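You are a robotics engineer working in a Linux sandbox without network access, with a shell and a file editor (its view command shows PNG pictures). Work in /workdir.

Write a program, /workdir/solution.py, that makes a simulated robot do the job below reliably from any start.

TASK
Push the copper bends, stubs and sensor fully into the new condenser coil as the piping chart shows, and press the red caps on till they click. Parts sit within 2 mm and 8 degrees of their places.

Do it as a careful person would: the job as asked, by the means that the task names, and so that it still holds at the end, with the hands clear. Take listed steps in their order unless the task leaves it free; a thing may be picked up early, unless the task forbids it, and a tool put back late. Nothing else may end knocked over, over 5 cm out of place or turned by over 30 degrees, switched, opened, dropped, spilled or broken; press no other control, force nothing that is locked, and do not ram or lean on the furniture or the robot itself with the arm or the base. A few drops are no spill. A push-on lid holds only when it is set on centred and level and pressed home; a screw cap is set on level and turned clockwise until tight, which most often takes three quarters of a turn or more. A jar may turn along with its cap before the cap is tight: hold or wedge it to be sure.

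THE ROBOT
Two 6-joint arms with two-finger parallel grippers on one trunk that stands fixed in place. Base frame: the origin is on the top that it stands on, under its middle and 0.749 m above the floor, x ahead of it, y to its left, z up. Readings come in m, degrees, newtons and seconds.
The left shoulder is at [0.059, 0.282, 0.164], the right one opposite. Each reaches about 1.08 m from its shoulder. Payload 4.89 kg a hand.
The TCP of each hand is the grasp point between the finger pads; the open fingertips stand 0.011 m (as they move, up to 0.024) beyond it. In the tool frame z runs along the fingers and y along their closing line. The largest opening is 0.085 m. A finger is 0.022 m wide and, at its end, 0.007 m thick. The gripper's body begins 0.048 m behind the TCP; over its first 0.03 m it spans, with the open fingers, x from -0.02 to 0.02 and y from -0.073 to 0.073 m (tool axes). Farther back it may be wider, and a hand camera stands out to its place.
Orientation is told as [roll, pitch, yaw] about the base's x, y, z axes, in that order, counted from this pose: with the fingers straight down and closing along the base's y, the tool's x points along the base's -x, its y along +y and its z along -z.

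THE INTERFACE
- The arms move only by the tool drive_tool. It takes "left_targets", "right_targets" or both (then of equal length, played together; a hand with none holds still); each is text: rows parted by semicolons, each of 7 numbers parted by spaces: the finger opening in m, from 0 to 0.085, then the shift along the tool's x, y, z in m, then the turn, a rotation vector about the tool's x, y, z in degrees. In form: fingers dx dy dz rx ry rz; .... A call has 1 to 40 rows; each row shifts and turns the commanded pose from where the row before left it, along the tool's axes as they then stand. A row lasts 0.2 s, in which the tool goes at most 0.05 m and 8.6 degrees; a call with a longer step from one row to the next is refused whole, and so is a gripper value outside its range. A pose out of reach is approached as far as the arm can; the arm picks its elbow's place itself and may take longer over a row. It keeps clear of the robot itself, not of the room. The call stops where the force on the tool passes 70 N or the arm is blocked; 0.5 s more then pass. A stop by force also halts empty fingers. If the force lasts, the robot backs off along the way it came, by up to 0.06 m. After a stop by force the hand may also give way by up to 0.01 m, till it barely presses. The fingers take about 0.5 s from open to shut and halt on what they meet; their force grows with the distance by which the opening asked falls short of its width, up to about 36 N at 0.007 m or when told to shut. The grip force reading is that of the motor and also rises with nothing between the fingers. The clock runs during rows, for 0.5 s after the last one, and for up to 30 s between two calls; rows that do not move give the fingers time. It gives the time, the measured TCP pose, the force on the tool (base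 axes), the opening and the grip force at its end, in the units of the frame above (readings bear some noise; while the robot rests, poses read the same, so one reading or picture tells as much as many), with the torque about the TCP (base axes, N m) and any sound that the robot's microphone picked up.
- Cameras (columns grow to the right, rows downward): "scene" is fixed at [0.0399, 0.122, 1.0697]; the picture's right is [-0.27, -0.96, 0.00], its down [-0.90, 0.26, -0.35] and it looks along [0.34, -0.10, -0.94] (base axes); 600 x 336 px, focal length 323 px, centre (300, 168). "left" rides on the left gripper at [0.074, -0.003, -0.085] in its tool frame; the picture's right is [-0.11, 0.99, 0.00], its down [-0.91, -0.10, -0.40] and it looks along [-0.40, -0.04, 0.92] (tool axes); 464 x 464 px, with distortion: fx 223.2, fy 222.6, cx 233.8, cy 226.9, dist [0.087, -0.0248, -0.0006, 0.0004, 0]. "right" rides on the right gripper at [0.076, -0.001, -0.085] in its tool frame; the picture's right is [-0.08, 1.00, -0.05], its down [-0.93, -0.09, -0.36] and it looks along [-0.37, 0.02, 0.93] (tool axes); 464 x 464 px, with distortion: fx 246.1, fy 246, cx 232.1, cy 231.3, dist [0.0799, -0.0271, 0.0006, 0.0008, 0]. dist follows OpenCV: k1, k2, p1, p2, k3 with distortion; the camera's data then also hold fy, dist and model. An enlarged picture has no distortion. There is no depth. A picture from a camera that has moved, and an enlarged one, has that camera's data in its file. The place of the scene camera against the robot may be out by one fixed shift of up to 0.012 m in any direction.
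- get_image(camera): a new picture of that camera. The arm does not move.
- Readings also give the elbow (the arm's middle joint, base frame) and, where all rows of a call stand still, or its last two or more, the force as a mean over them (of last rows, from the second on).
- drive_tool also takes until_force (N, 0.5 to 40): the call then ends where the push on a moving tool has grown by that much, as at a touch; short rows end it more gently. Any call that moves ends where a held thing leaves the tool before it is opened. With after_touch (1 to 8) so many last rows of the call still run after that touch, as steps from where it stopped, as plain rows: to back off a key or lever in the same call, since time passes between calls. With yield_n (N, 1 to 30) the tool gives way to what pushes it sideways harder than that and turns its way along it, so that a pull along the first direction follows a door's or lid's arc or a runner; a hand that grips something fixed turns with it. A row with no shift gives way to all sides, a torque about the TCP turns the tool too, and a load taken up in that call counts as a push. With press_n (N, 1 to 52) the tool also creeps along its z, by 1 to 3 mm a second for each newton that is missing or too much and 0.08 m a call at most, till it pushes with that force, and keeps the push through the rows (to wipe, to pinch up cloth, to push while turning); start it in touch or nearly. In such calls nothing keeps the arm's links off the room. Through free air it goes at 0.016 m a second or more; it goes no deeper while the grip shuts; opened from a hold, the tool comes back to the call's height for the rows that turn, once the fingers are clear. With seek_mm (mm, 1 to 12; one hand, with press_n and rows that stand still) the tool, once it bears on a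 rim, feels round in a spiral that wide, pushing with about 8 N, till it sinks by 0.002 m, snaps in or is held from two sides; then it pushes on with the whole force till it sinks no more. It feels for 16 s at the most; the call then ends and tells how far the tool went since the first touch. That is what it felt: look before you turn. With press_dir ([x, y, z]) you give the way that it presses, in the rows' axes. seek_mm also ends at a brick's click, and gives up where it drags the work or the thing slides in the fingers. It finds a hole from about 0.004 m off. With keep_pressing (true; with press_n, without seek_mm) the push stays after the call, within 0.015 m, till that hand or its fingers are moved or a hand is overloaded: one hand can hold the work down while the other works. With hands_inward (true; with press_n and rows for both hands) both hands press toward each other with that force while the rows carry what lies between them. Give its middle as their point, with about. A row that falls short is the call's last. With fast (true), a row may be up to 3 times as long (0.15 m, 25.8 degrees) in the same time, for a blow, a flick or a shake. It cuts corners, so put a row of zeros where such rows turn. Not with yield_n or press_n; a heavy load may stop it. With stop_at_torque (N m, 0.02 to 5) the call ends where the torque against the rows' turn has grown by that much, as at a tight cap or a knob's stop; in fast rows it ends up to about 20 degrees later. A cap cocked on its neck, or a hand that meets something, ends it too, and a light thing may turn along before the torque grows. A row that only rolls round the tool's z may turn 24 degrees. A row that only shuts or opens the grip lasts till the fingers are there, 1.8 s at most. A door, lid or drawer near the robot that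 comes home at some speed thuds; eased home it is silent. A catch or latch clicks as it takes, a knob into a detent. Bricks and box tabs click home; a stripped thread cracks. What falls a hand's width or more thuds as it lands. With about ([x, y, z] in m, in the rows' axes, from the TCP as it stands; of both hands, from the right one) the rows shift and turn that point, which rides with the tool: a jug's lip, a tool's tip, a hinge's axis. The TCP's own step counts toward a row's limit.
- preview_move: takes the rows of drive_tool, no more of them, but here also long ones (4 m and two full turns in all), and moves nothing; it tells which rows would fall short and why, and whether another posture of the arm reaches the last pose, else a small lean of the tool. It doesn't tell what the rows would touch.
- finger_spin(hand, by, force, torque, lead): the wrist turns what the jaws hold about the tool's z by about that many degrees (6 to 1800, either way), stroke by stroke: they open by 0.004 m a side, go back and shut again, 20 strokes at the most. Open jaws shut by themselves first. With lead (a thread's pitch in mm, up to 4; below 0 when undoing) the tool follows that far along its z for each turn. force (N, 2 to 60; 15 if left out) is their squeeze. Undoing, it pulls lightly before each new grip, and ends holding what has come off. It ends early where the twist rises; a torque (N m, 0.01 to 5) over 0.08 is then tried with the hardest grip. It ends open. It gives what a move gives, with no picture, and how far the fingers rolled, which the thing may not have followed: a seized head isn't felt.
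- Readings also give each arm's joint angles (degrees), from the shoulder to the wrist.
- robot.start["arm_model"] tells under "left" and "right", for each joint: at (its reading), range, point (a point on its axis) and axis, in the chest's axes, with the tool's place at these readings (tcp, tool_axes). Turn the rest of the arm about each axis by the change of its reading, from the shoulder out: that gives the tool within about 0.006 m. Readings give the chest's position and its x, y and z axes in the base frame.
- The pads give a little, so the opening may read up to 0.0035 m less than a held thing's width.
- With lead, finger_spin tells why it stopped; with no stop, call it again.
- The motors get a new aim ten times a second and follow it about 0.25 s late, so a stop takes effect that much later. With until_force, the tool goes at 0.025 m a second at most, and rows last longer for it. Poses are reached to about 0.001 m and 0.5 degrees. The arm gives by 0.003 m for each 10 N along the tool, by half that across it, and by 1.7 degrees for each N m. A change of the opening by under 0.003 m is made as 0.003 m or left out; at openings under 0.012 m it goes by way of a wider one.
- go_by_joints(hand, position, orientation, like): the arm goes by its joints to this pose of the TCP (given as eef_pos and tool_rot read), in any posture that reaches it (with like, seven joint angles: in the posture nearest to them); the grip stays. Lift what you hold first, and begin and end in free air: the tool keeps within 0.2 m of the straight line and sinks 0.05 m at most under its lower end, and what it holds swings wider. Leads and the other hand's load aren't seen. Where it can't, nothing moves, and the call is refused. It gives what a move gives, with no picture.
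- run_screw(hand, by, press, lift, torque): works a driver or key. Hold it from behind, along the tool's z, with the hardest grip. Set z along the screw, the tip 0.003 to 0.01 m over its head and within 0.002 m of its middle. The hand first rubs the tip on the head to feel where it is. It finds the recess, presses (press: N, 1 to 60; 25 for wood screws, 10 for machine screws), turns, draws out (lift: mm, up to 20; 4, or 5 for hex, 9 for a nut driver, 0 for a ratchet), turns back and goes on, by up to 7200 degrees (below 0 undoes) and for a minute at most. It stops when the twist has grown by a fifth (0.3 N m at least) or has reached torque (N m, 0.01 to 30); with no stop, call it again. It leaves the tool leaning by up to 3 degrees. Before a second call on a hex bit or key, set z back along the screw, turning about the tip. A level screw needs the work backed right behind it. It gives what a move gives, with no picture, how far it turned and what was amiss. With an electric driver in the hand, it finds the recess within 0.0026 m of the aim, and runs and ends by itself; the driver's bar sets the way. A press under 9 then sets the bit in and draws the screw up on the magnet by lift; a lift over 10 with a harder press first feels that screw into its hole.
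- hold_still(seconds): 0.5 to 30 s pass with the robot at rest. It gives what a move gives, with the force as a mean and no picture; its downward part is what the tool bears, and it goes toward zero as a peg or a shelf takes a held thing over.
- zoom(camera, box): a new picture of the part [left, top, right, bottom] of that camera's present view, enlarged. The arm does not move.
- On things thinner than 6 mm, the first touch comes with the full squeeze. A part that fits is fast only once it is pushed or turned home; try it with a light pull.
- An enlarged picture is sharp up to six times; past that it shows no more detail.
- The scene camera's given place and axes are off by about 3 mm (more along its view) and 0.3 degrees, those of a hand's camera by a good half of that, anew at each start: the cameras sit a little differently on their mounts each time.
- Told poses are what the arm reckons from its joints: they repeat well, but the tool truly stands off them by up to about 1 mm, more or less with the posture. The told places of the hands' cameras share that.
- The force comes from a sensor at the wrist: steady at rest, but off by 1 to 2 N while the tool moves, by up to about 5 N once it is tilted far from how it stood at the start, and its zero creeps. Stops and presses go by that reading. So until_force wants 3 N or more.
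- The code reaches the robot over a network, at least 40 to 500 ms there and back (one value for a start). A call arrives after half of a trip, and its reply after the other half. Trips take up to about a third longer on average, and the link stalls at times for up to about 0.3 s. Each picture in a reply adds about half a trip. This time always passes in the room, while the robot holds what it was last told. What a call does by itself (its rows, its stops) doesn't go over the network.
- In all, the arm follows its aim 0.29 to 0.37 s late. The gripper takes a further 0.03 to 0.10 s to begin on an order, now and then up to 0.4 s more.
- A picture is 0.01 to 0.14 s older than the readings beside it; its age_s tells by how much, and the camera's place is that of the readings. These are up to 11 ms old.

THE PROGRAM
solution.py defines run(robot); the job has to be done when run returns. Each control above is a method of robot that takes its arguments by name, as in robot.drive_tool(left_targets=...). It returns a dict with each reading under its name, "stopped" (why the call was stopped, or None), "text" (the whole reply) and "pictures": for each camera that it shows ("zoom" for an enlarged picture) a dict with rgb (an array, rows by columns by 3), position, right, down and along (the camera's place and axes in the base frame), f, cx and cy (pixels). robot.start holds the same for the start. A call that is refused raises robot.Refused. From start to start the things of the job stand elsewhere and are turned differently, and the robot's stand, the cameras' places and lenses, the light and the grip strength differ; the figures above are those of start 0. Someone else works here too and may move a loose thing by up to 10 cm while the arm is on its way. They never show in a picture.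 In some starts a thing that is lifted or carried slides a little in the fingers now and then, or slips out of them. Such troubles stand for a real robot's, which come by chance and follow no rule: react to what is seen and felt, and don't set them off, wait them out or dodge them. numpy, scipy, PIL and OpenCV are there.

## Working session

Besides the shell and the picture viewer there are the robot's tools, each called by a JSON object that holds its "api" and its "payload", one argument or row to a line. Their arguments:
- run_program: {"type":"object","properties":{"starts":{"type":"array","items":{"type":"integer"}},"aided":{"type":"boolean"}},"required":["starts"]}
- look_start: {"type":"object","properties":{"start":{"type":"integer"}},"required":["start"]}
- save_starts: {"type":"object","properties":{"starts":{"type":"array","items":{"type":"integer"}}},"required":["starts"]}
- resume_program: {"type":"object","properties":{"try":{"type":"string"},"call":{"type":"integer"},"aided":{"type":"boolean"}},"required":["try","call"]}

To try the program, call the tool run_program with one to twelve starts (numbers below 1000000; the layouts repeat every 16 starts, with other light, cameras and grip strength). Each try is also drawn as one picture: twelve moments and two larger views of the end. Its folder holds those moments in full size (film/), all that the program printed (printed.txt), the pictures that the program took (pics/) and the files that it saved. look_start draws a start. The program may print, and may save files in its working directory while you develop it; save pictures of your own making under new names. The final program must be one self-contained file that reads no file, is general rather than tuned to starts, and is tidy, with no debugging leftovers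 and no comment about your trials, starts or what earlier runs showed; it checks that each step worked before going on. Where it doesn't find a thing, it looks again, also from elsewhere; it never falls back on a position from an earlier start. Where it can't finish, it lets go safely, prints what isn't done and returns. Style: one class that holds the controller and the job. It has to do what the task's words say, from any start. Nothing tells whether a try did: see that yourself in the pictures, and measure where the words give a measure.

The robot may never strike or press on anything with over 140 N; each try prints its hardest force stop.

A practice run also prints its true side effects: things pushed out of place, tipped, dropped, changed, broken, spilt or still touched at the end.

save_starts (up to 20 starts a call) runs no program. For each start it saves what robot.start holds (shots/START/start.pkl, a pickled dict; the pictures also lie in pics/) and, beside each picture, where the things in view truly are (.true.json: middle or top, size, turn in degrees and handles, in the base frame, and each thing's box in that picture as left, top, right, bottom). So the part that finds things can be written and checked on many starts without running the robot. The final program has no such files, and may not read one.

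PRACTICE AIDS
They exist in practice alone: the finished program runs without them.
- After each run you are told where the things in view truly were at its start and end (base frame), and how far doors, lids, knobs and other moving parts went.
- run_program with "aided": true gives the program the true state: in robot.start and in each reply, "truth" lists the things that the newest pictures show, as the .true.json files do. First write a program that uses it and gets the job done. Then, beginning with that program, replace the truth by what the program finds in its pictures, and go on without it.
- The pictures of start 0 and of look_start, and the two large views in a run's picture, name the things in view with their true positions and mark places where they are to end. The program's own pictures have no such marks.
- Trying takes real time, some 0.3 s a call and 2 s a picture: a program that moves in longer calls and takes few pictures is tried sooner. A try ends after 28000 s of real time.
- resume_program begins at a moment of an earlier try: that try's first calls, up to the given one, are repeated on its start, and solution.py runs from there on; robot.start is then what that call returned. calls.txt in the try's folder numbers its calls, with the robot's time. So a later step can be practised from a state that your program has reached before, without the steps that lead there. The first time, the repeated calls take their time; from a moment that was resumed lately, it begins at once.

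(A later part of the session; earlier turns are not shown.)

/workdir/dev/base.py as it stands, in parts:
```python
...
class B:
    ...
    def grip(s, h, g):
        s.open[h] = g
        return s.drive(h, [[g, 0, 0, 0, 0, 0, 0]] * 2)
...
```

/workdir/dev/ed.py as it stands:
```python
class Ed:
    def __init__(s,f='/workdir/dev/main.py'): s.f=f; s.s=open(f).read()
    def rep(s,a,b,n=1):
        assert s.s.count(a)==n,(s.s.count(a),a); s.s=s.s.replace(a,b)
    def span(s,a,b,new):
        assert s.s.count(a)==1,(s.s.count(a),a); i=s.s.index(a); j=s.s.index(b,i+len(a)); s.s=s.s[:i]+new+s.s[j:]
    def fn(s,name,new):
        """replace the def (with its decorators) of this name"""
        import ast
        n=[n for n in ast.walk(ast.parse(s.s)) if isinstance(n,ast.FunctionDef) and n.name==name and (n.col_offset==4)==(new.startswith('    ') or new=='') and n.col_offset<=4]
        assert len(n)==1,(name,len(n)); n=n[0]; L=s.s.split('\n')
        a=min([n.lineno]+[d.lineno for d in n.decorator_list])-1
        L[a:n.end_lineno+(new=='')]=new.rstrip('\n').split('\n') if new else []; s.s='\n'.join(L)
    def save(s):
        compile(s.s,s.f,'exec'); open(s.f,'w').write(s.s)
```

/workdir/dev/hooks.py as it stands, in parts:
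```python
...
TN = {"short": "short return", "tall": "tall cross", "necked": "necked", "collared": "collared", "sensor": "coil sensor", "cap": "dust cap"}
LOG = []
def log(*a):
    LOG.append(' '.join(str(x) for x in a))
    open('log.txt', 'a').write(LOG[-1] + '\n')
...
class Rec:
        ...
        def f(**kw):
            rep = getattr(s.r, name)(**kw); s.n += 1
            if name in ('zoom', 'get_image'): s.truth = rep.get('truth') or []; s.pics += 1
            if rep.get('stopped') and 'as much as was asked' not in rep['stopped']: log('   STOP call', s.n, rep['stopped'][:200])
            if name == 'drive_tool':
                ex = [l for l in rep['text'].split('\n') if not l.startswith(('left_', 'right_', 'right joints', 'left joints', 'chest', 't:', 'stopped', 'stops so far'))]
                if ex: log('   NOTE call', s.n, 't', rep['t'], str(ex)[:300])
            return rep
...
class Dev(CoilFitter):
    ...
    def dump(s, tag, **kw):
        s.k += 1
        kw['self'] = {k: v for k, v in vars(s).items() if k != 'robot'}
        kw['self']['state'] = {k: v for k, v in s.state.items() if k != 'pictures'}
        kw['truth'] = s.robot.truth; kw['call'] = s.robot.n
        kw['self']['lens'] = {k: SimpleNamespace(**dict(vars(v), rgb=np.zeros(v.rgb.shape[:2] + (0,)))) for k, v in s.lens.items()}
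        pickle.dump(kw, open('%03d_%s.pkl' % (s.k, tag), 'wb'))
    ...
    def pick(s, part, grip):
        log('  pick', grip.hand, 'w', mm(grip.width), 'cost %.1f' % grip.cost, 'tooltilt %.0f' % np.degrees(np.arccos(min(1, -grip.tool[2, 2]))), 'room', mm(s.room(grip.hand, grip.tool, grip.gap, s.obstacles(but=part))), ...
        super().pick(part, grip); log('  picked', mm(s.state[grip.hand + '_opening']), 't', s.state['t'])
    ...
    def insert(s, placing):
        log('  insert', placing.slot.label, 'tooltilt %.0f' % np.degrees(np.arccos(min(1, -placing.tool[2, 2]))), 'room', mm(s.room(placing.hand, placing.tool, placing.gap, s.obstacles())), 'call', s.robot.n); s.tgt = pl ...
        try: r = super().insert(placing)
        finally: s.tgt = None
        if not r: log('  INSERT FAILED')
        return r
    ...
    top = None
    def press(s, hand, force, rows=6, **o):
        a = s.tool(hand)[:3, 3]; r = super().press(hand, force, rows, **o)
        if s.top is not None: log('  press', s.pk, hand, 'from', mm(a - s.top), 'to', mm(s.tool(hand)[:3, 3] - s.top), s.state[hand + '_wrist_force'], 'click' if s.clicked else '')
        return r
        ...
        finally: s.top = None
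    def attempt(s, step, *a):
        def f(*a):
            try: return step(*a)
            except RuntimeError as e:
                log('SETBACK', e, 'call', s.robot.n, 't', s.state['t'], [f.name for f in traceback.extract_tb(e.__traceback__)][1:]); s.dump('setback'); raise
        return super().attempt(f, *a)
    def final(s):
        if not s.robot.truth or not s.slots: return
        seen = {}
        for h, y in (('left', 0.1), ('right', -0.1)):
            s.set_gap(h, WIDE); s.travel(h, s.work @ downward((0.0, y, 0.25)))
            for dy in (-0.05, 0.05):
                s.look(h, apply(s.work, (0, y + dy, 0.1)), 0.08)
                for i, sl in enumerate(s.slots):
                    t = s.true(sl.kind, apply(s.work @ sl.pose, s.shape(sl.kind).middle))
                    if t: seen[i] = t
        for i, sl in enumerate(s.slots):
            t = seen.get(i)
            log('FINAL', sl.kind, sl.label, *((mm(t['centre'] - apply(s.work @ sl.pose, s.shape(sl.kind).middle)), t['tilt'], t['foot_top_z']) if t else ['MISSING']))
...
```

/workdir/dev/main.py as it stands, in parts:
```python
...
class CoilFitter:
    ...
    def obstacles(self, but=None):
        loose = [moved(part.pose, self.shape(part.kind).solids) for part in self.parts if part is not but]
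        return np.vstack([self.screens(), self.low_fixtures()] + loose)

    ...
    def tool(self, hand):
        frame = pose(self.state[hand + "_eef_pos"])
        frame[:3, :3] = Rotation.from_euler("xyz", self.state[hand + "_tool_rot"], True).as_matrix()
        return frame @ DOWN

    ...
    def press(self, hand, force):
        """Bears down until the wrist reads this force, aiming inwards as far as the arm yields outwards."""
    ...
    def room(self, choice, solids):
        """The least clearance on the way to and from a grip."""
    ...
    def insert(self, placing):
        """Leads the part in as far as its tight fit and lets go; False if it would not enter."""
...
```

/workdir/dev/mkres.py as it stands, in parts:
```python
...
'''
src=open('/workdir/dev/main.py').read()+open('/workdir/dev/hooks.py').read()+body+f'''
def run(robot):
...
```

```bash
cd /workdir && sed -n 1180,1530p dev/main.py
```

```text
                             - 3 * SIDE[hand] * (tool[1, 3] + self.work[1, 3] / 2) + 0.3 * (hand != self.worker))
                    grip = SimpleNamespace(hand=hand, tool=tool, hold=inv(hold), drift=(0, 0),
                                           width=width, gap=round(width + JAW_SPARE, 3))
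                    grip.cost = price + 3 * sum(alike(grip, other) for other in self.tried)
                    found.append(grip)
        return sorted(found, key=lambda grip: grip.cost)

    @staticmethod
    def way_out(choice):
        """Poses on the way up from a grip: between the jaws at first, then drifting as it says."""
        start = 0.012 * (np.array([0, 0, 1]) - choice.tool[2, 1] * choice.tool[:3, 1])
        return [choice.tool] + [pose(start + height * np.r_[choice.drift, 1]) @ choice.tool
                                for height in (0, 0.012, 0.028, 0.048)]

    def room(self, choice, solids):
        """The least clearance on the way to and from a grip."""
        least = 1.0
        for tool in self.way_out(choice):
            least = min(least, self.clearance(choice.hand, tool, choice.gap, solids))
            if least < LEAST_ROOM:
                break
        return least

    def eased(self, grip, kind, solids):
        """The grip turned and shifted a little, to where it has most room."""
        pad = pose((0, 0, fingertip(grip.width) - 0.005))
        limits = [12 * (kind not in SPAN), 10, 0.003, 0.8, 0.8]

        def varied(amounts):
            spin, pitch, aside, *drift = np.tanh(amounts) * limits
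            hold = pad @ pose((aside, 0, 0), (0, pitch, 0)) @ inv(pad) @ grip.hold @ pose(turn=(0, 0, spin))
            changes = {"tool": grip.tool @ grip.hold @ inv(hold), "hold": hold, "drift": drift}
            return SimpleNamespace(**{**vars(grip), **changes})

        def crowding(amounts):
            rooms = [self.clearance(grip.hand, tool, grip.gap, solids) for tool in self.way_out(varied(amounts))]
            return np.logaddexp.reduce(np.array(rooms) / -0.001) + 0.02 * amounts @ amounts

        simplex = np.vstack([np.zeros(5), 0.4 * np.eye(5)])
        return varied(minimize(crowding, simplex[0], method="Nelder-Mead",
                               options={"initial_simplex": simplex, "maxfev": 120}).x)

    def tight_grips(self, kind, grips, solids):
        """The roomiest of these grips that are unlike each other, each eased."""
        chosen = []
        for grip in sorted(grips, key=lambda grip: -self.clearance(grip.hand, grip.tool, grip.gap, solids)):
            if len(chosen) < 14 and not any(alike(grip, other) for other in chosen):
                chosen.append(grip)
        return sorted((self.eased(grip, kind, solids) for grip in chosen), key=lambda grip: grip.cost)

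    def cheapest(self, choices, solids, usable=None):
        """Of choices sorted by cost, the best once lack of room is counted in; None if none fits."""
        best, least = None, np.inf
        for choice in choices:
            if choice.cost >= least:
                break
            room = self.room(choice, solids)
            cost = choice.cost + 3 * max(1 - room / 0.008, 0) ** 2
            if room >= LEAST_ROOM and cost < least and (usable is None or usable(choice)):
                best, least = choice, cost
        return best

    def placings(self, hand, hold, width, targets):
        """The tool poses that put a part so held at these (cost, pose, slot), cheapest first."""
        found, offset = [], inv(hold)
        for cost, frame, slot in targets:
            tool = frame @ offset
            joints = joints_for(hand, tool) if tool[2, 2] < -0.4 and abs(tool[2, 1]) < 0.2 else None
            if joints is not None:
                price = cost + abs(joints[5] - joints[0]) / 200 + abs(joints[4] - 90) / 60
                found.append(SimpleNamespace(hand=hand, tool=tool, pose=frame, slot=slot, cost=price,
                                             drift=(0, 0), gap=round(width + 0.007, 3)))
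        return sorted(found, key=lambda placing: placing.cost)

    def way_in(self, kind, hand, hold, width, solids):
        """How a part so held goes into an open slot, or None."""
        targets = [(-6 * SIDE[hand] * slot.pose[1, 3], self.seat(hand, slot) @ spin, slot)
                   for slot in self.open_slots(kind) for spin in self.shape(kind).spins]
        return self.cheapest(self.placings(hand, hold, width, targets), solids)

    def free_spots(self, solids):
        """A few roomy places on the bench, each with the room round it."""
        spots = apply(self.work, grid(np.arange(-0.14, 0.25, 0.02), np.arange(-0.4, 0.41, 0.02), 0).reshape(-1, 3))
        worth, found = np.minimum(distances(spots, solids), 0.09), []
        worth[norm(abs(spots[:, :2]) - abs(SHOULDER[:2]), axis=1) < 0.27] = 0
        while worth.max() > 0.04 and len(found) < 6:
            found.append((spots[worth.argmax()], worth.max()))
            worth[norm(spots - found[-1][0], axis=1) < 0.12] = 0
        return found

    def way_down(self, kind, hand, hold, width, solids, moves):
        """How to set a part so held on free bench, so many moves from its slot (0: anyhow), or None."""
        body = self.shape(kind)
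        if moves == 0:
            height = max(apply(hold, body.skin)[:, 2].max(), fingertip(0) + 0.002)
            stances = [pose((0, 0, height), turn) @ DOWN @ hold for turn in ALL_ROUND[::2]]
        elif moves == 1:
            stances = [pose(turn=turn) for turn in ALL_ROUND[::2]]
        else:
            stances = [stance @ spin for stance in self.stances(kind, 45) for spin in body.spins]
        targets = [(norm(spot - self.aim[hand][:3, 3]) - 20 * room, pose(spot) @ stance, None)
                   for spot, room in self.free_spots(solids) for stance in stances]
        return self.cheapest(self.placings(hand, hold, width, targets), solids,
                             lambda rest: moves == 0 or self.way_up(kind, self.grips(kind, rest.pose), solids, moves))

    def way_up(self, kind, grips, solids, moves):
        """The best of the grips from which a resting part gets into a slot in so many moves, or None."""
        def leads_on(grip):
            if moves == 1:
                return self.way_in(kind, grip.hand, grip.hold, grip.width, solids)
            return self.way_down(kind, grip.hand, grip.hold, grip.width, solids, moves - 1)

        return self.cheapest(grips, solids, leads_on)

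    def plan_grip(self, part):
        solids, grips = self.obstacles(but=part), self.grips(part.kind, part.pose)
        best = self.way_up(part.kind, grips, solids, 1)
        if best is None or self.room(best, solids) < 0.003:
            grips = sorted(grips + self.tight_grips(part.kind, grips, solids), key=lambda grip: grip.cost)
            best = None
        for moves in (1, 2, 3):
            best = best or self.way_up(part.kind, grips, solids, moves)
        if best is None:
            raise RuntimeError(f"the {NAME[part.kind]} cannot be gripped where it is")
        return best

    # ------------------------------------------------------------------ handling one part

    def spans(self, hand, width):
        return -0.0035 < self.state[hand + "_opening"] - width < 0.005

    def check_grip(self):
        hand, held = self.worker, self.held
        fallen = "left the tool" in str(self.state["stopped"])
        if self.spans(hand, held.width) and not fallen:
            return
        self.aim = {either: self.tool(either) for either in SIDE}
        held.width = self.state[hand + "_opening"]
        if fallen or held.width < 0.003:
            self.held = None
        raise self.missing(f"the {NAME[held.kind]} has slipped")

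    def pick(self, part, grip):
        hand, solids = grip.hand, self.obstacles(but=part)
        self.worker = hand
        self.tried.append(grip)
        self.set_gap(hand, grip.gap)
        self.travel(hand, self.way_out(grip)[-1], [grip.tool])
        view = self.look_down(hand, self.middle(part), 0.05)
        frame = self.refine(part.kind, part.pose, [view], np.array([0.002, 0.002, 1e-5, 0.01, 0.01, 1]))
        if len(self.edges(part.kind, frame, view, 0.002)[0]) < 25:
            frame = part.pose
        elif self.sharpness(part.kind, frame, [view]) < 0.35:
            raise self.missing(f"the {NAME[part.kind]} is no longer where it was")
        way = [frame @ inv(part.pose) @ tool for tool in self.way_out(grip)]
        self.go(hand, *way[-2::-1], until_force=10)
        self.set_gap(hand, 0)
        if not self.spans(hand, grip.width):
            self.set_gap(hand, grip.gap)
            raise self.missing(f"the fingers missed the {NAME[part.kind]}")
        self.held = SimpleNamespace(kind=part.kind, pose=inv(self.tool(hand)) @ frame, width=grip.width)
        self.parts = [other for other in self.parts if other is not part]
        load, gap = self.load(hand), round(grip.width, 3)

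        def lift(shift):
            return [pose((*shift, 0)) @ tool for tool in way[1:]]

        def ease(shift):
            room = min(self.clearance(hand, tool, gap, solids, load=load) for tool in lift(shift)[1:])
            return min(room, 0.005) - norm(shift) / 10

        shift = max(grid((0, -0.006, 0.006), (0, -0.006, 0.006)).reshape(-1, 2), key=ease)
        self.go(hand, raised(way[0], 0.003), *lift(shift))

    def let_go(self, hand, gap, height):
        self.set_gap(hand, gap)
        self.held = None
        self.back_off(hand, height)

    def set_down(self, rest):
        hand, kind = rest.hand, self.held.kind
        self.travel(hand, raised(rest.tool, 0.05), [rest.tool])
        self.go(hand, raised(rest.tool, 0.005), until_force=8)
        self.feel_down(hand, raised(rest.tool, -0.005), 3)
        self.parts.append(SimpleNamespace(kind=kind, pose=rest.pose, quality=1.0, examined=False))
        self.let_go(hand, rest.gap + 0.006, 0.06)

    def insert(self, placing):
        """Leads the part in as far as its tight fit and lets go; False if it would not enter."""
        hand, tool, depth = placing.hand, placing.tool, DEPTH[placing.slot.kind]
        above = raised(tool, depth + 0.03)
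        self.travel(hand, above, [tool])

        def push(force):
            goal = raised(self.aim[hand], tool[2, 3] - self.aim[hand][2, 3] - 0.007)
            return self.feel_down(hand, goal, force) - 0.007

        if self.follow(hand, [raised(tool, depth + 0.002)], until_force=8):
            left = push(8)
            if left > 0.004:
                left = push(16)
            if abs(left - depth) < 0.003:
                way = [float(v) for v in -self.aim[hand][2, :3]]
                self.drive(hand, np.zeros((3, 6)), press_n=18, press_dir=way, seek_mm=4)
                self.aim[hand] = self.tool(hand)
                left = push(16)
            if -0.003 < left < depth - 0.0045:
                placing.slot.filled = True
                self.let_go(hand, placing.gap, 0.035)
                return True
        self.back_off(hand, above[2, 3] - self.aim[hand][2, 3], 0.01)
        return False

    def press_home(self, hand, slot):
        """Presses on the part with the shut fingertips, and checks how deep it then sits."""
        top = apply(self.seat(hand, slot), (0, 0, HEIGHT[slot.kind] * self.scale + fingertip(0)))
        yaw = turn_of(self.seat(hand, slot))[2]
        hover, solids = DEPTH[slot.kind] + 0.004, self.obstacles()
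        above = self.easiest(hand, [(0, downward(top + [0, 0, hover], yaw + turn)) for turn in range(0, 360, 15)], 0, 0.008,
                             lambda tool: self.clearance(hand, raised(tool, 0.004 - hover), 0, solids) > 0.002)
        self.set_gap(hand, 0)
        self.travel(hand, above, [raised(above, -hover)])
        zero = self.force(hand)
        self.follow(hand, [raised(above, -hover - 0.004)], 0.0025, until_force=5)
        proud = self.tool(hand)[2, 3] - top[2]
        caps_home = sum(other.home for other in self.slots if other.kind == "cap")
        for force in PRESS_FORCES:
            if not slot.home and -0.0025 < proud < DEPTH[slot.kind] - 0.002:
                proud = self.press(hand, zero + force) - top[2]
                slot.home = -0.0025 < proud < SEATED_WITHIN and (slot.kind != "cap" or self.clicks > caps_home)
        self.back_off(hand, 0.05)
        slot.filled = proud > -0.0025
        if not slot.filled:
            raise self.missing(f"no {NAME[slot.kind]} is felt at {slot.label}")
        if not slot.home:
            raise RuntimeError(f"the {NAME[slot.kind]} at {slot.label} does not go home")

    def handle(self, part, kinds):
        """Brings a part into its slot, or to a free spot where it can be gripped better."""
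        grip = self.cheapest(self.grips(part.kind, part.pose), self.obstacles(but=part))
        self.examine(grip.hand if grip else "left" if part.pose[1, 3] > 0 else "right", part)
        if part.kind not in kinds or not self.open_slots(part.kind):
            return
        grip = self.plan_grip(part)
        self.pick(part, grip)
        for _ in range(3):
            self.measure_held(grip.hand)
            placing = self.way_in(part.kind, grip.hand, self.held.pose, grip.width, self.obstacles())
            if placing is None:
                break
            if self.insert(placing):
                self.press_home(grip.hand, placing.slot)
                return
        self.put_aside()

    def put_aside(self):
        held = self.held
        for moves in (1, 2, 0):
            rest = self.way_down(held.kind, self.worker, held.pose, held.width, self.obstacles(), moves)
            if rest:
                self.set_down(rest)
                return
        raise RuntimeError(f"there is no room to set the {NAME[held.kind]} down")

    def recover(self):
        """After a step that failed: lifts the hands out of the work and frees them."""
        for hand in SIDE:
            if self.tool(hand)[2, 3] < self.work[2, 3] + 0.2:
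                self.follow(hand, [raised(self.aim[hand], 0.05)], 0.02, until_force=20)
        if self.held is not None:
            self.put_aside()

    # ------------------------------------------------------------------ the job

    def prepare(self):
        for hand in SIDE:
            x, y, z = self.aim[hand][:3, 3]
            self.go(hand, raised(self.aim[hand], max(0.38 - z, 0)), downward((min(x, 0.45), y, 0.38)))
        coil = self.find_coil()
        for hand in ("right", "left"):
            self.place_coil(hand, coil)
            coil = self.calibrate(hand, coil)
        self.worker = "left"
        self.read_chart()

    def attempt(self, step, *arguments):
        try:
            step(*arguments)
            return True
        except RuntimeError as trouble:
            print("Setback:", trouble)
            return False

    def failures(self, place):
        return sum(norm(place - mishap) < 0.02 for mishap in self.mishaps)

    def next_step(self, kinds):
        """The step that brings this stage on, its arguments, and where it is done; None if there is none."""
        for slot in self.slots:
            place = (self.work @ slot.pose)[:3, 3]
            if slot.kind in kinds and slot.filled and not slot.home and self.failures(place) < 2:
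                hands = sorted(SIDE, key=lambda hand: -SIDE[hand] * place[1])
                return self.press_home, (hands[self.failures(place)], slot), place
        wanted = [kind for kind in kinds if self.open_slots(kind)]
        choice = [part for part in self.parts if part.kind in (wanted if part.examined else kinds)
                  and self.failures(self.middle(part)) < 3]
        if not wanted or not choice:
            return None
        part = min(choice, key=lambda part: 2 * self.failures(self.middle(part)) + (part.pose[2, 2] < 0.9)
                   + 2 * (part.quality < 0.45) - SIDE[self.worker] * part.pose[1, 3])
        return self.handle, (part, kinds), self.middle(part)

    def do_stage(self, kinds):
        slots = [slot for slot in self.slots if slot.kind in kinds and not slot.home]
        self.mishaps, self.tried, searches = [], [], 0
        for _ in range(10 + 3 * len(slots)):
            if self.held is not None:
                self.attempt(self.recover)
                continue
            wanted = any(self.open_slots(kind) for kind in kinds)
            if wanted and not self.surveyed:
                self.attempt(self.survey)
            found = self.next_step(kinds)
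            if found is None:
                if not wanted or searches == 3:
                    return
                searches, self.surveyed = searches + 1, False
            elif not self.attempt(found[0], *found[1]):
                self.mishaps.append(found[2])
                self.attempt(self.recover)

    def run(self):
        if self.attempt(self.prepare):
            for kinds in STAGES:
                self.do_stage(kinds)
        self.attempt(self.recover)
        for hand in SIDE:
            self.attempt(self.park, hand)
        undone = [f"{NAME[slot.kind]} at {slot.label}" for slot in self.slots if not slot.home]
        if undone or not self.slots:
            print("Not done:", ", ".join(undone) or "no part is fitted")
        else:
            print("All parts are pressed home.")


def run(robot):
    CoilFitter(robot).run()
```

```bash
cd /workdir/dev && cat > /tmp/e.py <<'E'
import sys; sys.path.insert(0,'/workdir/dev')
from ed import Ed
e=Ed('/workdir/dev/hooks.py')
e.rep("s.room(grip.hand, grip.tool, grip.gap, s.obstacles(but=part))","s.room(grip, s.obstacles(but=part))")
e.rep("s.room(placing.hand, placing.tool, placing.gap, s.obstacles())","s.room(placing, s.obstacles())")
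e.rep("""    def press(s, hand, force, rows=6, **o):
        a = s.tool(hand)[:3, 3]; r = super().press(hand, force, rows, **o)""","""    def press(s, hand, force):
        a = s.tool(hand)[:3, 3]; c = s.clicks; r = super().press(hand, force)""")
e.rep("'click' if s.clicked else ''","'click' if s.clicks > c else ''")
e.span("    def attempt(s, step, *a):","    def final(s):","""    nset = 0
    def attempt(s, step, *a):
        if s.nset > MAXSET or s.state['t'] > MAXT: raise KeyError('abort')
        try: step(*a); return True
        except RuntimeError as e:
            s.nset += 1
            log('SETBACK', e, 'call', s.robot.n, 't', s.state['t'], [f.name for f in traceback.extract_tb(e.__traceback__)][1:]); s.dump('setback'); return False
""")
e.rep("LOG = []\n","LOG = []\nMAXSET, MAXT = 14, 2000\n")
e.save()
E
python3 /tmp/e.py && cd /workdir && cat dev/main.py dev/hooks.py > solution.py && python3 -c "import solution" && df -h /workdir | tail -1
```

```text
/dev/vda        252G  4.4G   77G   6% /
```

{"api": "run_program", "payload": {
  "starts": [13,14,31,16,17,18,20,21,22,23,26,27],
  "aided": true
}}

```text
start 13: the program ran to its end; ended at 1149 s after 570 calls; force stops 1, the hardest at 70 N; side effects: none; picture: runs/014_start13/film.png
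truly, at the start (base frame, m): short return bend middle [0.391, 0.364, 0.011], turned 37.0 degrees; short return bend middle [0.555, 0.224, 0.011], turned 68.0 degrees; short return bend middle [0.247, 0.111, -0.002], turned 92.0 degrees; short return bend middle [0.418, -0.03, 0.011], turned -42.0 degrees; short return bend middle [0.429, -0.099, 0.011], turned -66.0 degrees; short return bend middle [0.354, -0.474, 0.011], turned -9.0 degrees; short return bend middle [0.206, -0.314, 0.011], turned 21.0 degrees; short return bend middle [0.226, -0.136, 0.011], turned -30.0 degrees; tall crossover bend middle [0.355, 0.246, 0.027], turned -88.0 degrees; collared gas stub middle [0.522, 0.335, 0.017], turned 112.0 degrees; tall crossover bend middle [0.375, -0.364, 0.027], turned -88.0 degrees; necked liquid stub middle [0.419, -0.186, 0.014], turned -90.0 degrees; collared gas stub middle [0.54, -0.457, 0.017], turned -67.0 degrees; blue coil sensor middle [0.406, -0.157, 0.013], turned 74.0 degrees; red dust cap middle [0.43, 0.105, 0.001], turned -154.0 degrees; red dust cap middle [0.435, -0.242, 0.001], turned -168.0 degrees
truly, at the end (base frame, m): short return bend middle [0.315, 0.11, 0.097], turned -28.0 degrees; short return bend middle [0.318, 0.017, 0.097], turned -28.0 degrees; short return bend middle [0.304, 0.07, 0.097], turned -88.0 degrees; short return bend middle [0.326, -0.23, 0.097], turned -28.0 degrees; short return bend middle [0.32, -0.03, 0.097], turned 32.0 degrees; short return bend middle [0.339, -0.192, 0.097], turned -88.0 degrees; short return bend middle [0.324, -0.138, 0.097], turned 152.0 degrees; short return bend middle [0.322, -0.092, 0.097], turned 32.0 degrees; tall crossover bend middle [0.319, 0.017, 0.105], turned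 62.0 degrees; necked liquid stub middle [0.334, -0.052, 0.1], turned 18.0 degrees; collared gas stub middle [0.33, 0.071, 0.103], turned 67.0 degrees; tall crossover bend middle [0.323, -0.138, 0.105], turned 62.0 degrees; necked liquid stub middle [0.308, -0.069, 0.1], turned -88.0 degrees; collared gas stub middle [0.312, -0.192, 0.103], turned -63.0 degrees; blue coil sensor middle [0.279, -0.062, 0.085], turned 31.0 degrees; red dust cap middle [0.33, 0.071, 0.124], turned -120.0 degrees
All parts are pressed home.

start 14: the program ran to its end; ended at 1365 s after 745 calls; force stops 0; side effects: none; picture: runs/014_start14/film.png
truly, at the start (base frame, m): short return bend middle [0.386, 0.22, 0.016], turned 128.0 degrees; short return bend middle [0.115, 0.06, 0.016], turned 5.0 degrees; short return bend middle [0.423, 0.04, 0.016], turned 126.0 degrees; short return bend middle [0.358, -0.018, 0.016], turned -120.0 degrees; short return bend middle [0.398, -0.407, 0.016], turned -79.0 degrees; short return bend middle [0.443, -0.557, 0.016], turned -91.0 degrees; short return bend middle [0.384, -0.093, 0.016], turned 124.0 degrees; tall crossover bend middle [0.26, 0.145, 0.032], turned -87.0 degrees; necked liquid stub middle [0.395, 0.109, 0.019], turned -167.0 degrees; collared gas stub middle [0.131, -0.037, 0.022], turned -107.0 degrees; necked liquid stub middle [0.329, -0.344, 0.019], turned -6.0 degrees; red dust cap middle [0.335, -0.124, 0.005], turned -26.0 degrees; red dust cap middle [0.341, -0.183, 0.005], turned 14.0 degrees; piping chart middle [0.521, -0.203, 0.126], turned -85.0 degrees
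truly, at the end (base frame, m): short return bend middle [0.23, -0.083, 0.103], turned 153.0 degrees; short return bend middle [0.224, 0.01, 0.103], turned -27.0 degrees; short return bend middle [0.213, -0.029, 0.103], turned 94.0 degrees; short return bend middle [0.256, -0.294, 0.103], turned 93.0 degrees; short return bend middle [0.232, -0.131, 0.103], turned 33.0 degrees; short return bend middle [0.236, -0.193, 0.103], turned -147.0 degrees; short return bend middle [0.245, -0.334, 0.103], turned 153.0 degrees; short return bend middle [0.239, -0.24, 0.103], turned -27.0 degrees; tall crossover bend middle [0.239, -0.24, 0.111], turned 63.0 degrees; necked liquid stub middle [0.247, -0.153, 0.106], turned 134.0 degrees; collared gas stub middle [0.235, -0.297, 0.112], turned -77.0 degrees; tall crossover bend middle [0.23, -0.084, 0.111], turned 64.0 degrees; necked liquid stub middle [0.221, -0.17, 0.106], turned -60.0 degrees; blue coil sensor middle [0.192, -0.165, 0.091], turned 122.0 degrees; red dust cap middle [0.335, -0.124, 0.005], turned -26.0 degrees; red dust cap middle [0.242, -0.299, 0.133], turned 52.0 degrees
Not done: collared stub at back 2, cap at back 2

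start 31: the program ran to its end; ended at 1238 s after 710 calls; force stops 0; side effects: none; picture: runs/014_start31/film.png
truly, at the start (base frame, m): short return bend middle [0.2, 0.138, 0.017], turned 37.0 degrees; short return bend middle [0.459, 0.201, 0.017], turned -145.0 degrees; short return bend middle [0.206, 0.429, 0.017], turned 19.0 degrees; short return bend middle [0.495, 0.267, 0.017], turned -148.0 degrees; short return bend middle [0.308, -0.419, 0.017], turned 37.0 degrees; short return bend middle [0.249, -0.324, 0.017], turned -29.0 degrees; short return bend middle [0.373, -0.423, 0.017], turned 155.0 degrees; short return bend middle [0.564, -0.359, 0.017], turned -179.0 degrees; tall crossover bend middle [0.346, 0.32, 0.033], turned -84.0 degrees; collared gas stub middle [0.208, 0.277, 0.023], turned 172.0 degrees; tall crossover bend middle [0.414, -0.286, 0.033], turned -84.0 degrees; necked liquid stub middle [0.445, -0.382, 0.02], turned -38.0 degrees; collared gas stub middle [0.459, -0.037, 0.023], turned -59.0 degrees; blue coil sensor middle [0.491, 0.128, 0.019], turned 26.0 degrees; red dust cap middle [0.252, 0.03, 0.006], turned 109.0 degrees; red dust cap middle [0.436, 0.011, 0.006], turned -62.0 degrees
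truly, at the end (base frame, m): short return bend middle [0.307, 0.143, 0.104], turned -84.0 degrees; short return bend middle [0.327, 0.09, 0.104], turned 156.0 degrees; short return bend middle [0.317, 0.184, 0.104], turned -24.0 degrees; short return bend middle [0.332, 0.044, 0.104], turned -144.0 degrees; short return bend middle [0.344, -0.065, 0.104], turned -24.0 degrees; short return bend middle [0.355, -0.159, 0.104], turned -24.0 degrees; short return bend middle [0.364, -0.119, 0.104], turned 96.0 degrees; short return bend middle [0.339, -0.019, 0.104], turned -144.0 degrees; tall crossover bend middle [0.327, 0.09, 0.112], turned 66.0 degrees; necked liquid stub middle [0.348, 0.022, 0.107], turned 98.0 degrees; tall crossover bend middle [0.344, -0.066, 0.112], turned 66.0 degrees; necked liquid stub middle [0.323, 0.003, 0.107], turned -92.0 degrees; collared gas stub middle [0.337, -0.121, 0.11], turned -36.0 degrees; blue coil sensor middle [0.294, 0.008, 0.092], turned 30.0 degrees; red dust cap middle [0.337, -0.121, 0.132], turned 131.0 degrees; piping chart middle [0.619, 0.043, 0.12], turned -84.0 degrees
All parts are pressed home.

start 16: the program ran to its end; ended at 1004 s after 625 calls; force stops 1, the hardest at 70 N; side effects: none; picture: runs/014_start16/film.png
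truly, at the start (base frame, m): short return bend middle [0.48, 0.374, 0.01], turned -121.0 degrees; short return bend middle [0.541, 0.283, 0.01], turned 82.0 degrees; short return bend middle [0.413, 0.41, 0.01], turned 75.0 degrees; short return bend middle [0.439, -0.16, 0.01], turned -117.0 degrees; short return bend middle [0.436, -0.428, 0.01], turned -75.0 degrees; short return bend middle [0.197, -0.427, 0.01], turned 73.0 degrees; short return bend middle [0.482, -0.335, 0.01], turned 116.0 degrees; tall crossover bend middle [0.374, 0.302, 0.026], turned -93.0 degrees; collared gas stub middle [0.444, 0.158, 0.017], turned -113.0 degrees; tall crossover bend middle [0.353, -0.319, 0.026], turned -92.0 degrees; necked liquid stub middle [0.365, -0.396, 0.014], turned -8.0 degrees; collared gas stub middle [0.343, -0.43, 0.017], turned -91.0 degrees; blue coil sensor middle [0.379, 0.061, 0.012], turned 63.0 degrees; red dust cap middle [0.239, -0.09, 0.0], turned -61.0 degrees; red dust cap middle [0.446, -0.279, 0.0], turned 8.0 degrees; piping chart middle [0.584, -0.048, 0.122], turned -93.0 degrees
truly, at the end (base frame, m): short return bend middle [0.31, 0.12, 0.096], turned -92.0 degrees; short return bend middle [0.32, 0.018, 0.096], turned 28.0 degrees; short return bend middle [0.321, 0.065, 0.096], turned 148.0 degrees; short return bend middle [0.325, 0.158, 0.096], turned -32.0 degrees; short return bend middle [0.313, -0.183, 0.096], turned 148.0 degrees; short return bend middle [0.436, -0.428, 0.01], turned -75.0 degrees; short return bend middle [0.197, -0.427, 0.01], turned 73.0 degrees; short return bend middle [0.482, -0.335, 0.01], turned 116.0 degrees; tall crossover bend middle [0.374, 0.302, 0.026], turned -93.0 degrees; necked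 liquid stub middle [0.333, -0.005, 0.1], turned -65.0 degrees; collared gas stub middle [0.337, 0.119, 0.103], turned -117.0 degrees; tall crossover bend middle [0.321, 0.065, 0.105], turned -122.0 degrees; necked liquid stub middle [0.305, -0.02, 0.1], turned -7.0 degrees; collared gas stub middle [0.301, -0.144, 0.103], turned -95.0 degrees; blue coil sensor middle [0.277, -0.01, 0.085], turned 19.0 degrees; red dust cap middle [0.301, -0.144, 0.124], turned -63.0 degrees
Not done: short bend at front 8-back 7, short bend at front 9-back 9, tall bend at front 10-back 8, short bend at back 10-back 11

start 17: the program ran to its end; ended at 1762 s after 814 calls; force stops 0; side effects: none; picture: runs/014_start17/film.png
truly, at the start (base frame, m): short return bend middle [0.618, 0.343, 0.018], turned -126.0 degrees; short return bend middle [0.228, 0.119, 0.018], turned -139.0 degrees; short return bend middle [0.313, 0.387, 0.018], turned -147.0 degrees; short return bend middle [0.214, 0.259, 0.018], turned 117.0 degrees; short return bend middle [0.291, -0.227, 0.018], turned 114.0 degrees; short return bend middle [0.443, -0.431, 0.018], turned -47.0 degrees; short return bend middle [0.584, -0.284, 0.018], turned 115.0 degrees; short return bend middle [0.658, -0.35, 0.018], turned 78.0 degrees; tall crossover bend middle [0.38, 0.276, 0.033], turned -85.0 degrees; necked liquid stub middle [0.431, 0.052, 0.021], turned 1.0 degrees; collared gas stub middle [0.545, 0.274, 0.024], turned 130.0 degrees; tall crossover bend middle [0.431, -0.332, 0.033], turned -85.0 degrees; necked liquid stub middle [0.617, -0.374, 0.021], turned -52.0 degrees; collared gas stub middle [0.464, -0.055, 0.024], turned -107.0 degrees; blue coil sensor middle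 [0.29, 0.019, 0.02], turned 51.0 degrees; red dust cap middle [0.296, -0.116, 0.008], turned 91.0 degrees
truly, at the end (base frame, m): short return bend middle [0.356, 0.043, 0.101], turned 155.0 degrees; short return bend middle [0.36, -0.002, 0.101], turned -145.0 degrees; short return bend middle [0.349, 0.132, 0.101], turned 155.0 degrees; short return bend middle [0.339, 0.094, 0.101], turned 95.0 degrees; short return bend middle [0.376, -0.195, 0.101], turned 155.0 degrees; short return bend middle [0.369, -0.106, 0.101], turned 155.0 degrees; short return bend middle [0.365, -0.062, 0.101], turned -145.0 degrees; short return bend middle [0.386, -0.157, 0.101], turned 95.0 degrees; tall crossover bend middle [0.356, 0.043, 0.109], turned 65.0 degrees; necked liquid stub middle [0.375, -0.023, 0.104], turned 95.0 degrees; collared gas stub middle [0.365, 0.096, 0.107], turned -71.0 degrees; tall crossover bend middle [0.369, -0.106, 0.109], turned 65.0 degrees; necked liquid stub middle [0.35, -0.04, 0.104], turned -18.0 degrees; collared gas stub middle [0.36, -0.159, 0.107], turned 163.0 degrees; blue coil sensor middle [0.322, -0.035, 0.09], turned 57.0 degrees; red dust cap middle [0.36, -0.159, 0.128], turned 98.0 degrees
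All parts are pressed home.

start 18: the program ran to its end; ended at 1492 s after 754 calls; force stops 1, the hardest at 70 N; side effects: none; picture: runs/014_start18/film.png
truly, at the start (base frame, m): short return bend middle [0.223, 0.166, 0.015], turned 36.0 degrees; short return bend middle [0.361, 0.354, 0.015], turned -13.0 degrees; short return bend middle [0.409, 0.16, 0.015], turned -44.0 degrees; short return bend middle [0.412, 0.014, 0.019], turned -141.0 degrees; short return bend middle [0.276, 0.025, 0.015], turned 100.0 degrees; short return bend middle [0.592, -0.289, 0.015], turned -74.0 degrees; short return bend middle [0.432, -0.421, 0.015], turned -49.0 degrees; short return bend middle [0.505, -0.163, 0.015], turned 136.0 degrees; tall crossover bend middle [0.384, 0.274, 0.03], turned -87.0 degrees; necked liquid stub middle [0.466, 0.382, 0.018], turned -95.0 degrees; collared gas stub middle [0.467, -0.071, 0.021], turned 51.0 degrees; tall crossover bend middle [0.414, -0.335, 0.03], turned -87.0 degrees; necked liquid stub middle [0.515, -0.045, 0.018], turned -103.0 degrees; collared gas stub middle [0.514, -0.284, 0.021], turned 109.0 degrees; red dust cap middle [0.28, 0.369, 0.005], turned -121.0 degrees; red dust cap middle [0.252, -0.309, 0.005], turned -125.0 degrees
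truly, at the end (base frame, m): short return bend middle [0.336, 0.097, 0.1], turned -87.0 degrees; short return bend middle [0.352, 0.043, 0.1], turned -27.0 degrees; short return bend middle [0.357, -0.063, 0.1], turned -147.0 degrees; short return bend middle [0.354, -0.002, 0.1], turned 33.0 degrees; short return bend middle [0.375, -0.162, 0.1], turned -87.0 degrees; short return bend middle [0.364, -0.2, 0.1], turned -27.0 degrees; short return bend middle [0.359, -0.109, 0.1], turned 153.0 degrees; tall crossover bend middle [0.352, 0.044, 0.108], turned 63.0 degrees; necked liquid stub middle [0.368, -0.024, 0.103], turned -65.0 degrees; collared gas stub middle [0.362, 0.098, 0.106], turned 55.0 degrees; tall crossover bend middle [0.359, -0.109, 0.108], turned 63.0 degrees; necked liquid stub middle [0.342, -0.041, 0.103], turned -151.0 degrees; collared gas stub middle [0.349, -0.163, 0.106], turned 157.0 degrees; blue coil sensor middle [0.314, -0.035, 0.088], turned 149.0 degrees; red dust cap middle [0.362, 0.098, 0.127], turned -112.0 degrees; red dust cap middle [0.349, -0.163, 0.127], turned -119.0 degrees
All parts are pressed home.

start 20: the program ran to its end; ended at 1799 s after 967 calls; force stops 1, the hardest at 70 N; side effects: none; picture: runs/014_start20/film.png
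truly, at the start (base frame, m): short return bend middle [0.34, 0.39, 0.012], turned 124.0 degrees; short return bend middle [0.217, 0.176, -0.001], turned 99.0 degrees; short return bend middle [0.221, 0.237, 0.012], turned -62.0 degrees; short return bend middle [0.395, 0.061, 0.012], turned -9.0 degrees; short return bend middle [0.409, -0.035, 0.012], turned 88.0 degrees; short return bend middle [0.399, -0.414, 0.012], turned -131.0 degrees; short return bend middle [0.357, -0.024, 0.012], turned -75.0 degrees; short return bend middle [0.139, -0.291, 0.012], turned -130.0 degrees; tall crossover bend middle [0.355, 0.285, 0.027], turned -95.0 degrees; necked liquid stub middle [0.226, 0.408, 0.015], turned 118.0 degrees; collared gas stub middle [0.445, 0.127, 0.018], turned -36.0 degrees; tall crossover bend middle [0.304, -0.323, 0.027], turned -95.0 degrees; necked liquid stub middle [0.238, -0.443, 0.015], turned -111.0 degrees; collared gas stub middle [0.187, -0.049, 0.018], turned -29.0 degrees; red dust cap middle [0.359, -0.172, 0.002], turned -64.0 degrees; red dust cap middle [0.45, -0.245, 0.002], turned -27.0 degrees
truly, at the end (base frame, m): short return bend middle [0.28, -0.09, 0.095], turned -35.0 degrees; short return bend middle [0.284, -0.045, 0.095], turned 25.0 degrees; short return bend middle [0.285, 0.113, 0.095], turned 85.0 degrees; short return bend middle [0.289, 0.015, 0.095], turned 25.0 degrees; short return bend middle [0.289, -0.144, 0.095], turned -95.0 degrees; short return bend middle [0.293, 0.06, 0.095], turned -35.0 degrees; short return bend middle [0.273, -0.179, 0.095], turned 145.0 degrees; tall crossover bend middle [0.293, 0.06, 0.103], turned -125.0 degrees; necked liquid stub middle [0.273, -0.022, 0.098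], turned 85.0 degrees; collared gas stub middle [0.31, 0.111, 0.101], turned 55.0 degrees; tall crossover bend middle [0.257, -0.231, 0.006], turned 170.0 degrees; necked liquid stub middle [0.3, -0.009, 0.098], turned 103.0 degrees; collared gas stub middle [0.263, -0.141, 0.101], turned -39.0 degrees; blue coil sensor middle [0.246, -0.012, 0.084], turned -39.0 degrees; red dust cap middle [0.31, 0.111, 0.122], turned -70.0 degrees; red dust cap middle [0.263, -0.141, 0.122], turned -27.0 degrees
Not done: tall bend at front 10-back 8

start 21: the program ran to its end; ended at 2009 s after 958 calls; force stops 1, the hardest at 70 N; side effects: none; picture: runs/014_start21/film.png
truly, at the start (base frame, m): short return bend middle [0.461, 0.008, 0.019], turned -64.0 degrees; short return bend middle [0.358, 0.323, 0.019], turned -152.0 degrees; short return bend middle [0.188, -0.043, 0.019], turned 149.0 degrees; short return bend middle [0.45, -0.103, 0.019], turned 99.0 degrees; short return bend middle [0.406, -0.179, 0.019], turned -131.0 degrees; short return bend middle [0.46, -0.357, 0.019], turned -128.0 degrees; short return bend middle [0.222, -0.145, 0.006], turned -69.0 degrees; short return bend middle [0.178, -0.323, 0.019], turned 78.0 degrees; tall crossover bend middle [0.37, 0.217, 0.035], turned -92.0 degrees; collared gas stub middle [0.276, 0.072, 0.033], turned 10.0 degrees; tall crossover bend middle [0.341, -0.387, 0.035], turned -94.0 degrees; collared gas stub middle [0.289, -0.527, 0.025], turned 110.0 degrees; red dust cap middle [0.252, -0.033, 0.009], turned 0.0 degrees; red dust cap middle [0.259, -0.314, 0.009], turned 152.0 degrees; piping chart middle [0.585, -0.189, 0.123], turned -92.0 degrees; black test plug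 middle [0.414, 0.4, 0.007], turned 64.0 degrees
truly, at the end (base frame, m): short return bend middle [0.304, 0.035, 0.105], turned 87.0 degrees; short return bend middle [0.319, 0.073, 0.105], turned 147.0 degrees; short return bend middle [0.302, -0.269, 0.105], turned 147.0 degrees; short return bend middle [0.312, -0.067, 0.105], turned -153.0 degrees; short return bend middle [0.307, -0.176, 0.105], turned 147.0 degrees; short return bend middle [0.318, -0.231, 0.105], turned -93.0 degrees; short return bend middle [0.315, -0.02, 0.105], turned -33.0 degrees; short return bend middle [0.309, -0.129, 0.105], turned 27.0 degrees; tall crossover bend middle [0.315, -0.02, 0.114], turned -123.0 degrees; necked liquid stub middle [0.325, -0.091, 0.109], turned -51.0 degrees; collared gas stub middle [0.331, 0.033, 0.112], turned 5.0 degrees; tall crossover bend middle [0.307, -0.176, 0.114], turned -123.0 degrees; necked liquid stub middle [0.297, -0.105, 0.109], turned 32.0 degrees; collared gas stub middle [0.291, -0.23, 0.112], turned 96.0 degrees; blue coil sensor middle [0.269, -0.096, 0.094], turned 32.0 degrees; red dust cap middle [0.291, -0.23, 0.133], turned -2.0 degrees
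CRASH

start 22: the program ran to its end; ended at 1060 s after 597 calls; force stops 1, the hardest at 70 N; side effects: none; picture: runs/014_start22/film.png
truly, at the start (base frame, m): short return bend middle [0.233, 0.184, 0.011], turned -9.0 degrees; short return bend middle [0.392, 0.039, 0.016], turned 5.0 degrees; short return bend middle [0.467, 0.147, 0.011], turned -46.0 degrees; short return bend middle [0.372, 0.373, 0.011], turned -131.0 degrees; short return bend middle [0.194, -0.246, 0.011], turned 135.0 degrees; short return bend middle [0.173, -0.29, 0.011], turned -171.0 degrees; short return bend middle [0.42, -0.464, 0.011], turned -21.0 degrees; short return bend middle [0.268, -0.454, 0.011], turned 66.0 degrees; tall crossover bend middle [0.402, 0.258, 0.027], turned -97.0 degrees; necked liquid stub middle [0.581, 0.222, 0.015], turned -174.0 degrees; collared gas stub middle [0.511, 0.304, 0.018], turned -23.0 degrees; tall crossover bend middle [0.33, -0.347, 0.027], turned -97.0 degrees; collared gas stub middle [0.4, -0.186, 0.018], turned -5.0 degrees; blue coil sensor middle [0.438, 0.0, 0.013], turned 82.0 degrees; red dust cap middle [0.259, 0.144, 0.002], turned -154.0 degrees; red dust cap middle [0.475, 0.008, 0.002], turned -128.0 degrees
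truly, at the end (base frame, m): short return bend middle [0.325, 0.09, 0.096], turned 83.0 degrees; short return bend middle [0.327, -0.009, 0.096], turned 23.0 degrees; short return bend middle [0.332, 0.036, 0.096], turned -37.0 degrees; short return bend middle [0.343, 0.126, 0.096], turned 143.0 degrees; short return bend middle [0.303, -0.205, 0.096], turned -37.0 degrees; short return bend middle [0.314, -0.115, 0.096], turned 143.0 degrees; short return bend middle [0.321, -0.169, 0.096], turned 83.0 degrees; short return bend middle [0.319, -0.069, 0.096], turned 23.0 degrees; tall crossover bend middle [0.332, 0.036, 0.104], turned -127.0 degrees; necked liquid stub middle [0.337, -0.033, 0.099], turned 123.0 degrees; tall crossover bend middle [0.314, -0.115, 0.104], turned -127.0 degrees; necked liquid stub middle [0.309, -0.045, 0.099], turned 63.0 degrees; collared gas stub middle [0.295, -0.166, 0.102], turned 75.0 degrees; blue coil sensor middle [0.283, -0.035, 0.085], turned 78.0 degrees; red dust cap middle [0.295, -0.166, 0.123], turned -132.0 degrees; piping chart middle [0.577, -0.081, 0.119], turned -97.0 degrees
All parts are pressed home.

start 23: the program ran to its end; ended at 1858 s after 828 calls; force stops 0; side effects: none; picture: runs/014_start23/film.png
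truly, at the start (base frame, m): short return bend middle [0.306, 0.325, 0.016], turned 92.0 degrees; short return bend middle [0.554, 0.252, 0.016], turned -22.0 degrees; short return bend middle [0.246, 0.168, 0.016], turned 103.0 degrees; short return bend middle [0.25, -0.021, 0.016], turned 36.0 degrees; short return bend middle [0.272, -0.513, 0.016], turned -47.0 degrees; short return bend middle [0.409, -0.196, 0.004], turned -47.0 degrees; short return bend middle [0.419, -0.298, 0.016], turned -13.0 degrees; short return bend middle [0.499, -0.454, 0.016], turned 145.0 degrees; tall crossover bend middle [0.403, 0.209, 0.031], turned -94.0 degrees; necked liquid stub middle [0.454, 0.071, 0.019], turned -156.0 degrees; collared gas stub middle [0.248, 0.041, 0.022], turned -107.0 degrees; tall crossover bend middle [0.364, -0.4, 0.031], turned -94.0 degrees; necked liquid stub middle [0.422, -0.129, 0.019], turned 55.0 degrees; collared gas stub middle [0.254, -0.207, 0.022], turned 167.0 degrees; blue coil sensor middle [0.43, -0.013, 0.018], turned 110.0 degrees; red dust cap middle [0.484, 0.116, 0.006], turned -25.0 degrees
truly, at the end (base frame, m): short return bend middle [0.351, 0.071, 0.099], turned 146.0 degrees; short return bend middle [0.336, 0.035, 0.099], turned 86.0 degrees; short return bend middle [0.345, -0.018, 0.099], turned 146.0 degrees; short return bend middle [0.33, -0.256, 0.099], turned -34.0 degrees; short return bend middle [0.345, -0.22, 0.099], turned 86.0 degrees; short return bend middle [0.343, -0.063, 0.099], turned 26.0 degrees; short return bend middle [0.338, -0.123, 0.099], turned 26.0 degrees; short return bend middle [0.336, -0.167, 0.099], turned 146.0 degrees; tall crossover bend middle [0.346, -0.018, 0.107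], turned 56.0 degrees; necked liquid stub middle [0.354, -0.086, 0.102], turned 136.0 degrees; collared gas stub middle [0.362, 0.033, 0.105], turned -15.0 degrees; tall crossover bend middle [0.336, -0.167, 0.107], turned -124.0 degrees; necked liquid stub middle [0.327, -0.099, 0.102], turned 3.0 degrees; collared gas stub middle [0.32, -0.219, 0.105], turned -104.0 degrees; blue coil sensor middle [0.3, -0.091, 0.088], turned -17.0 degrees; red dust cap middle [0.362, 0.033, 0.126], turned -13.0 degrees
All parts are pressed home.

start 26: the program ran to its end; ended at 1905 s after 1042 calls; force stops 0; side effects: none; picture: runs/014_start26/film.png
truly, at the start (base frame, m): short return bend middle [0.451, 0.28, 0.014], turned 93.0 degrees; short return bend middle [0.508, 0.159, 0.014], turned -53.0 degrees; short return bend middle [0.35, 0.272, 0.014], turned -65.0 degrees; short return bend middle [0.422, -0.036, 0.014], turned -13.0 degrees; short return bend middle [0.228, -0.192, 0.014], turned -154.0 degrees; short return bend middle [0.455, -0.209, 0.014], turned -118.0 degrees; short return bend middle [0.385, -0.295, 0.001], turned 84.0 degrees; short return bend middle [0.175, -0.539, 0.014], turned -141.0 degrees; tall crossover bend middle [0.394, 0.162, 0.03], turned -94.0 degrees; necked liquid stub middle [0.414, 0.256, 0.017], turned -122.0 degrees; collared gas stub middle [0.465, 0.03, 0.02], turned -80.0 degrees; tall crossover bend middle [0.348, -0.453, 0.03], turned -94.0 degrees; necked liquid stub middle [0.427, -0.28, 0.017], turned 42.0 degrees; collared gas stub middle [0.319, -0.572, 0.02], turned 23.0 degrees; red dust cap middle [0.221, -0.271, 0.004], turned 121.0 degrees; red dust cap middle [0.443,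 -0.14, 0.004], turned -54.0 degrees
truly, at the end (base frame, m): short return bend middle [0.339, 0.024, 0.099], turned 146.0 degrees; short return bend middle [0.332, -0.068, 0.099], turned -35.0 degrees; short return bend middle [0.323, -0.014, 0.099], turned 86.0 degrees; short return bend middle [0.314, -0.314, 0.099], turned 146.0 degrees; short return bend middle [0.321, -0.222, 0.099], turned 146.0 degrees; short return bend middle [0.324, -0.176, 0.099], turned -154.0 degrees; short return bend middle [0.329, -0.114, 0.099], turned 26.0 degrees; short return bend middle [0.33, -0.276, 0.099], turned 86.0 degrees; tall crossover bend middle [0.332, -0.068, 0.107], turned -124.0 degrees; necked liquid stub middle [0.34, -0.138, 0.103], turned 169.0 degrees; collared gas stub middle [0.349, -0.016, 0.106], turned -76.0 degrees; tall crossover bend middle [0.32, -0.222, 0.107], turned 56.0 degrees; necked liquid stub middle [0.313, -0.152, 0.103], turned 70.0 degrees; collared gas stub middle [0.425, -0.152, 0.003], turned -83.0 degrees; blue coil sensor middle [0.285, -0.143, 0.088], turned 139.0 degrees; red dust cap middle [0.349, -0.016, 0.127], turned -156.0 degrees
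Not done: collared stub at front 11, cap at front 11

start 27: the program ran to its end; ended at 1233 s after 674 calls; force stops 0; side effects: none; picture: runs/014_start27/film.png
truly, at the start (base frame, m): short return bend middle [0.342, 0.142, 0.012], turned -9.0 degrees; short return bend middle [0.248, 0.151, 0.012], turned 155.0 degrees; short return bend middle [0.525, 0.02, 0.012], turned -163.0 degrees; short return bend middle [0.405, -0.197, 0.012], turned -6.0 degrees; short return bend middle [0.28, -0.729, 0.012], turned 39.0 degrees; short return bend middle [0.455, -0.404, 0.012], turned -104.0 degrees; short return bend middle [0.211, -0.334, 0.012], turned 104.0 degrees; short return bend middle [0.32, -0.507, 0.012], turned 155.0 degrees; tall crossover bend middle [0.383, 0.017, 0.028], turned -96.0 degrees; necked liquid stub middle [0.437, -0.101, 0.015], turned -61.0 degrees; collared gas stub middle [0.396, -0.245, 0.018], turned -148.0 degrees; tall crossover bend middle [0.324, -0.59, 0.028], turned -96.0 degrees; necked liquid stub middle [0.168, -0.672, 0.015], turned -171.0 degrees; collared gas stub middle [0.464, -0.578, 0.018], turned -30.0 degrees; blue coil sensor middle [0.386, -0.353, 0.014], turned -62.0 degrees; red dust cap middle [0.236, -0.148, 0.002], turned -50.0 degrees
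truly, at the end (base frame, m): short return bend middle [0.309, -0.148, 0.099], turned 84.0 degrees; short return bend middle [0.326, -0.111, 0.099], turned 144.0 degrees; short return bend middle [0.292, -0.454, 0.099], turned 145.0 degrees; short return bend middle [0.312, -0.251, 0.099], turned -155.0 degrees; short return bend middle [0.31, -0.416, 0.099], turned 84.0 degrees; short return bend middle [0.306, -0.314, 0.099], turned -155.0 degrees; short return bend middle [0.317, -0.204, 0.099], turned 144.0 degrees; short return bend middle [0.301, -0.36, 0.099], turned 144.0 degrees; tall crossover bend middle [0.317, -0.205, 0.107], turned 54.0 degrees; necked liquid stub middle [0.324, -0.276, 0.102], turned -127.0 degrees; collared gas stub middle [0.336, -0.151, 0.105], turned -164.0 degrees; tall crossover bend middle [0.301, -0.361, 0.107], turned -126.0 degrees; necked liquid stub middle [0.295, -0.289, 0.102], turned 142.0 degrees; collared gas stub middle [0.283, -0.414, 0.105], turned -39.0 degrees; blue coil sensor middle [0.267, -0.279, 0.087], turned -102.0 degrees; red dust cap middle [0.336, -0.151, 0.127], turned -85.0 degrees
All parts are pressed home.
```

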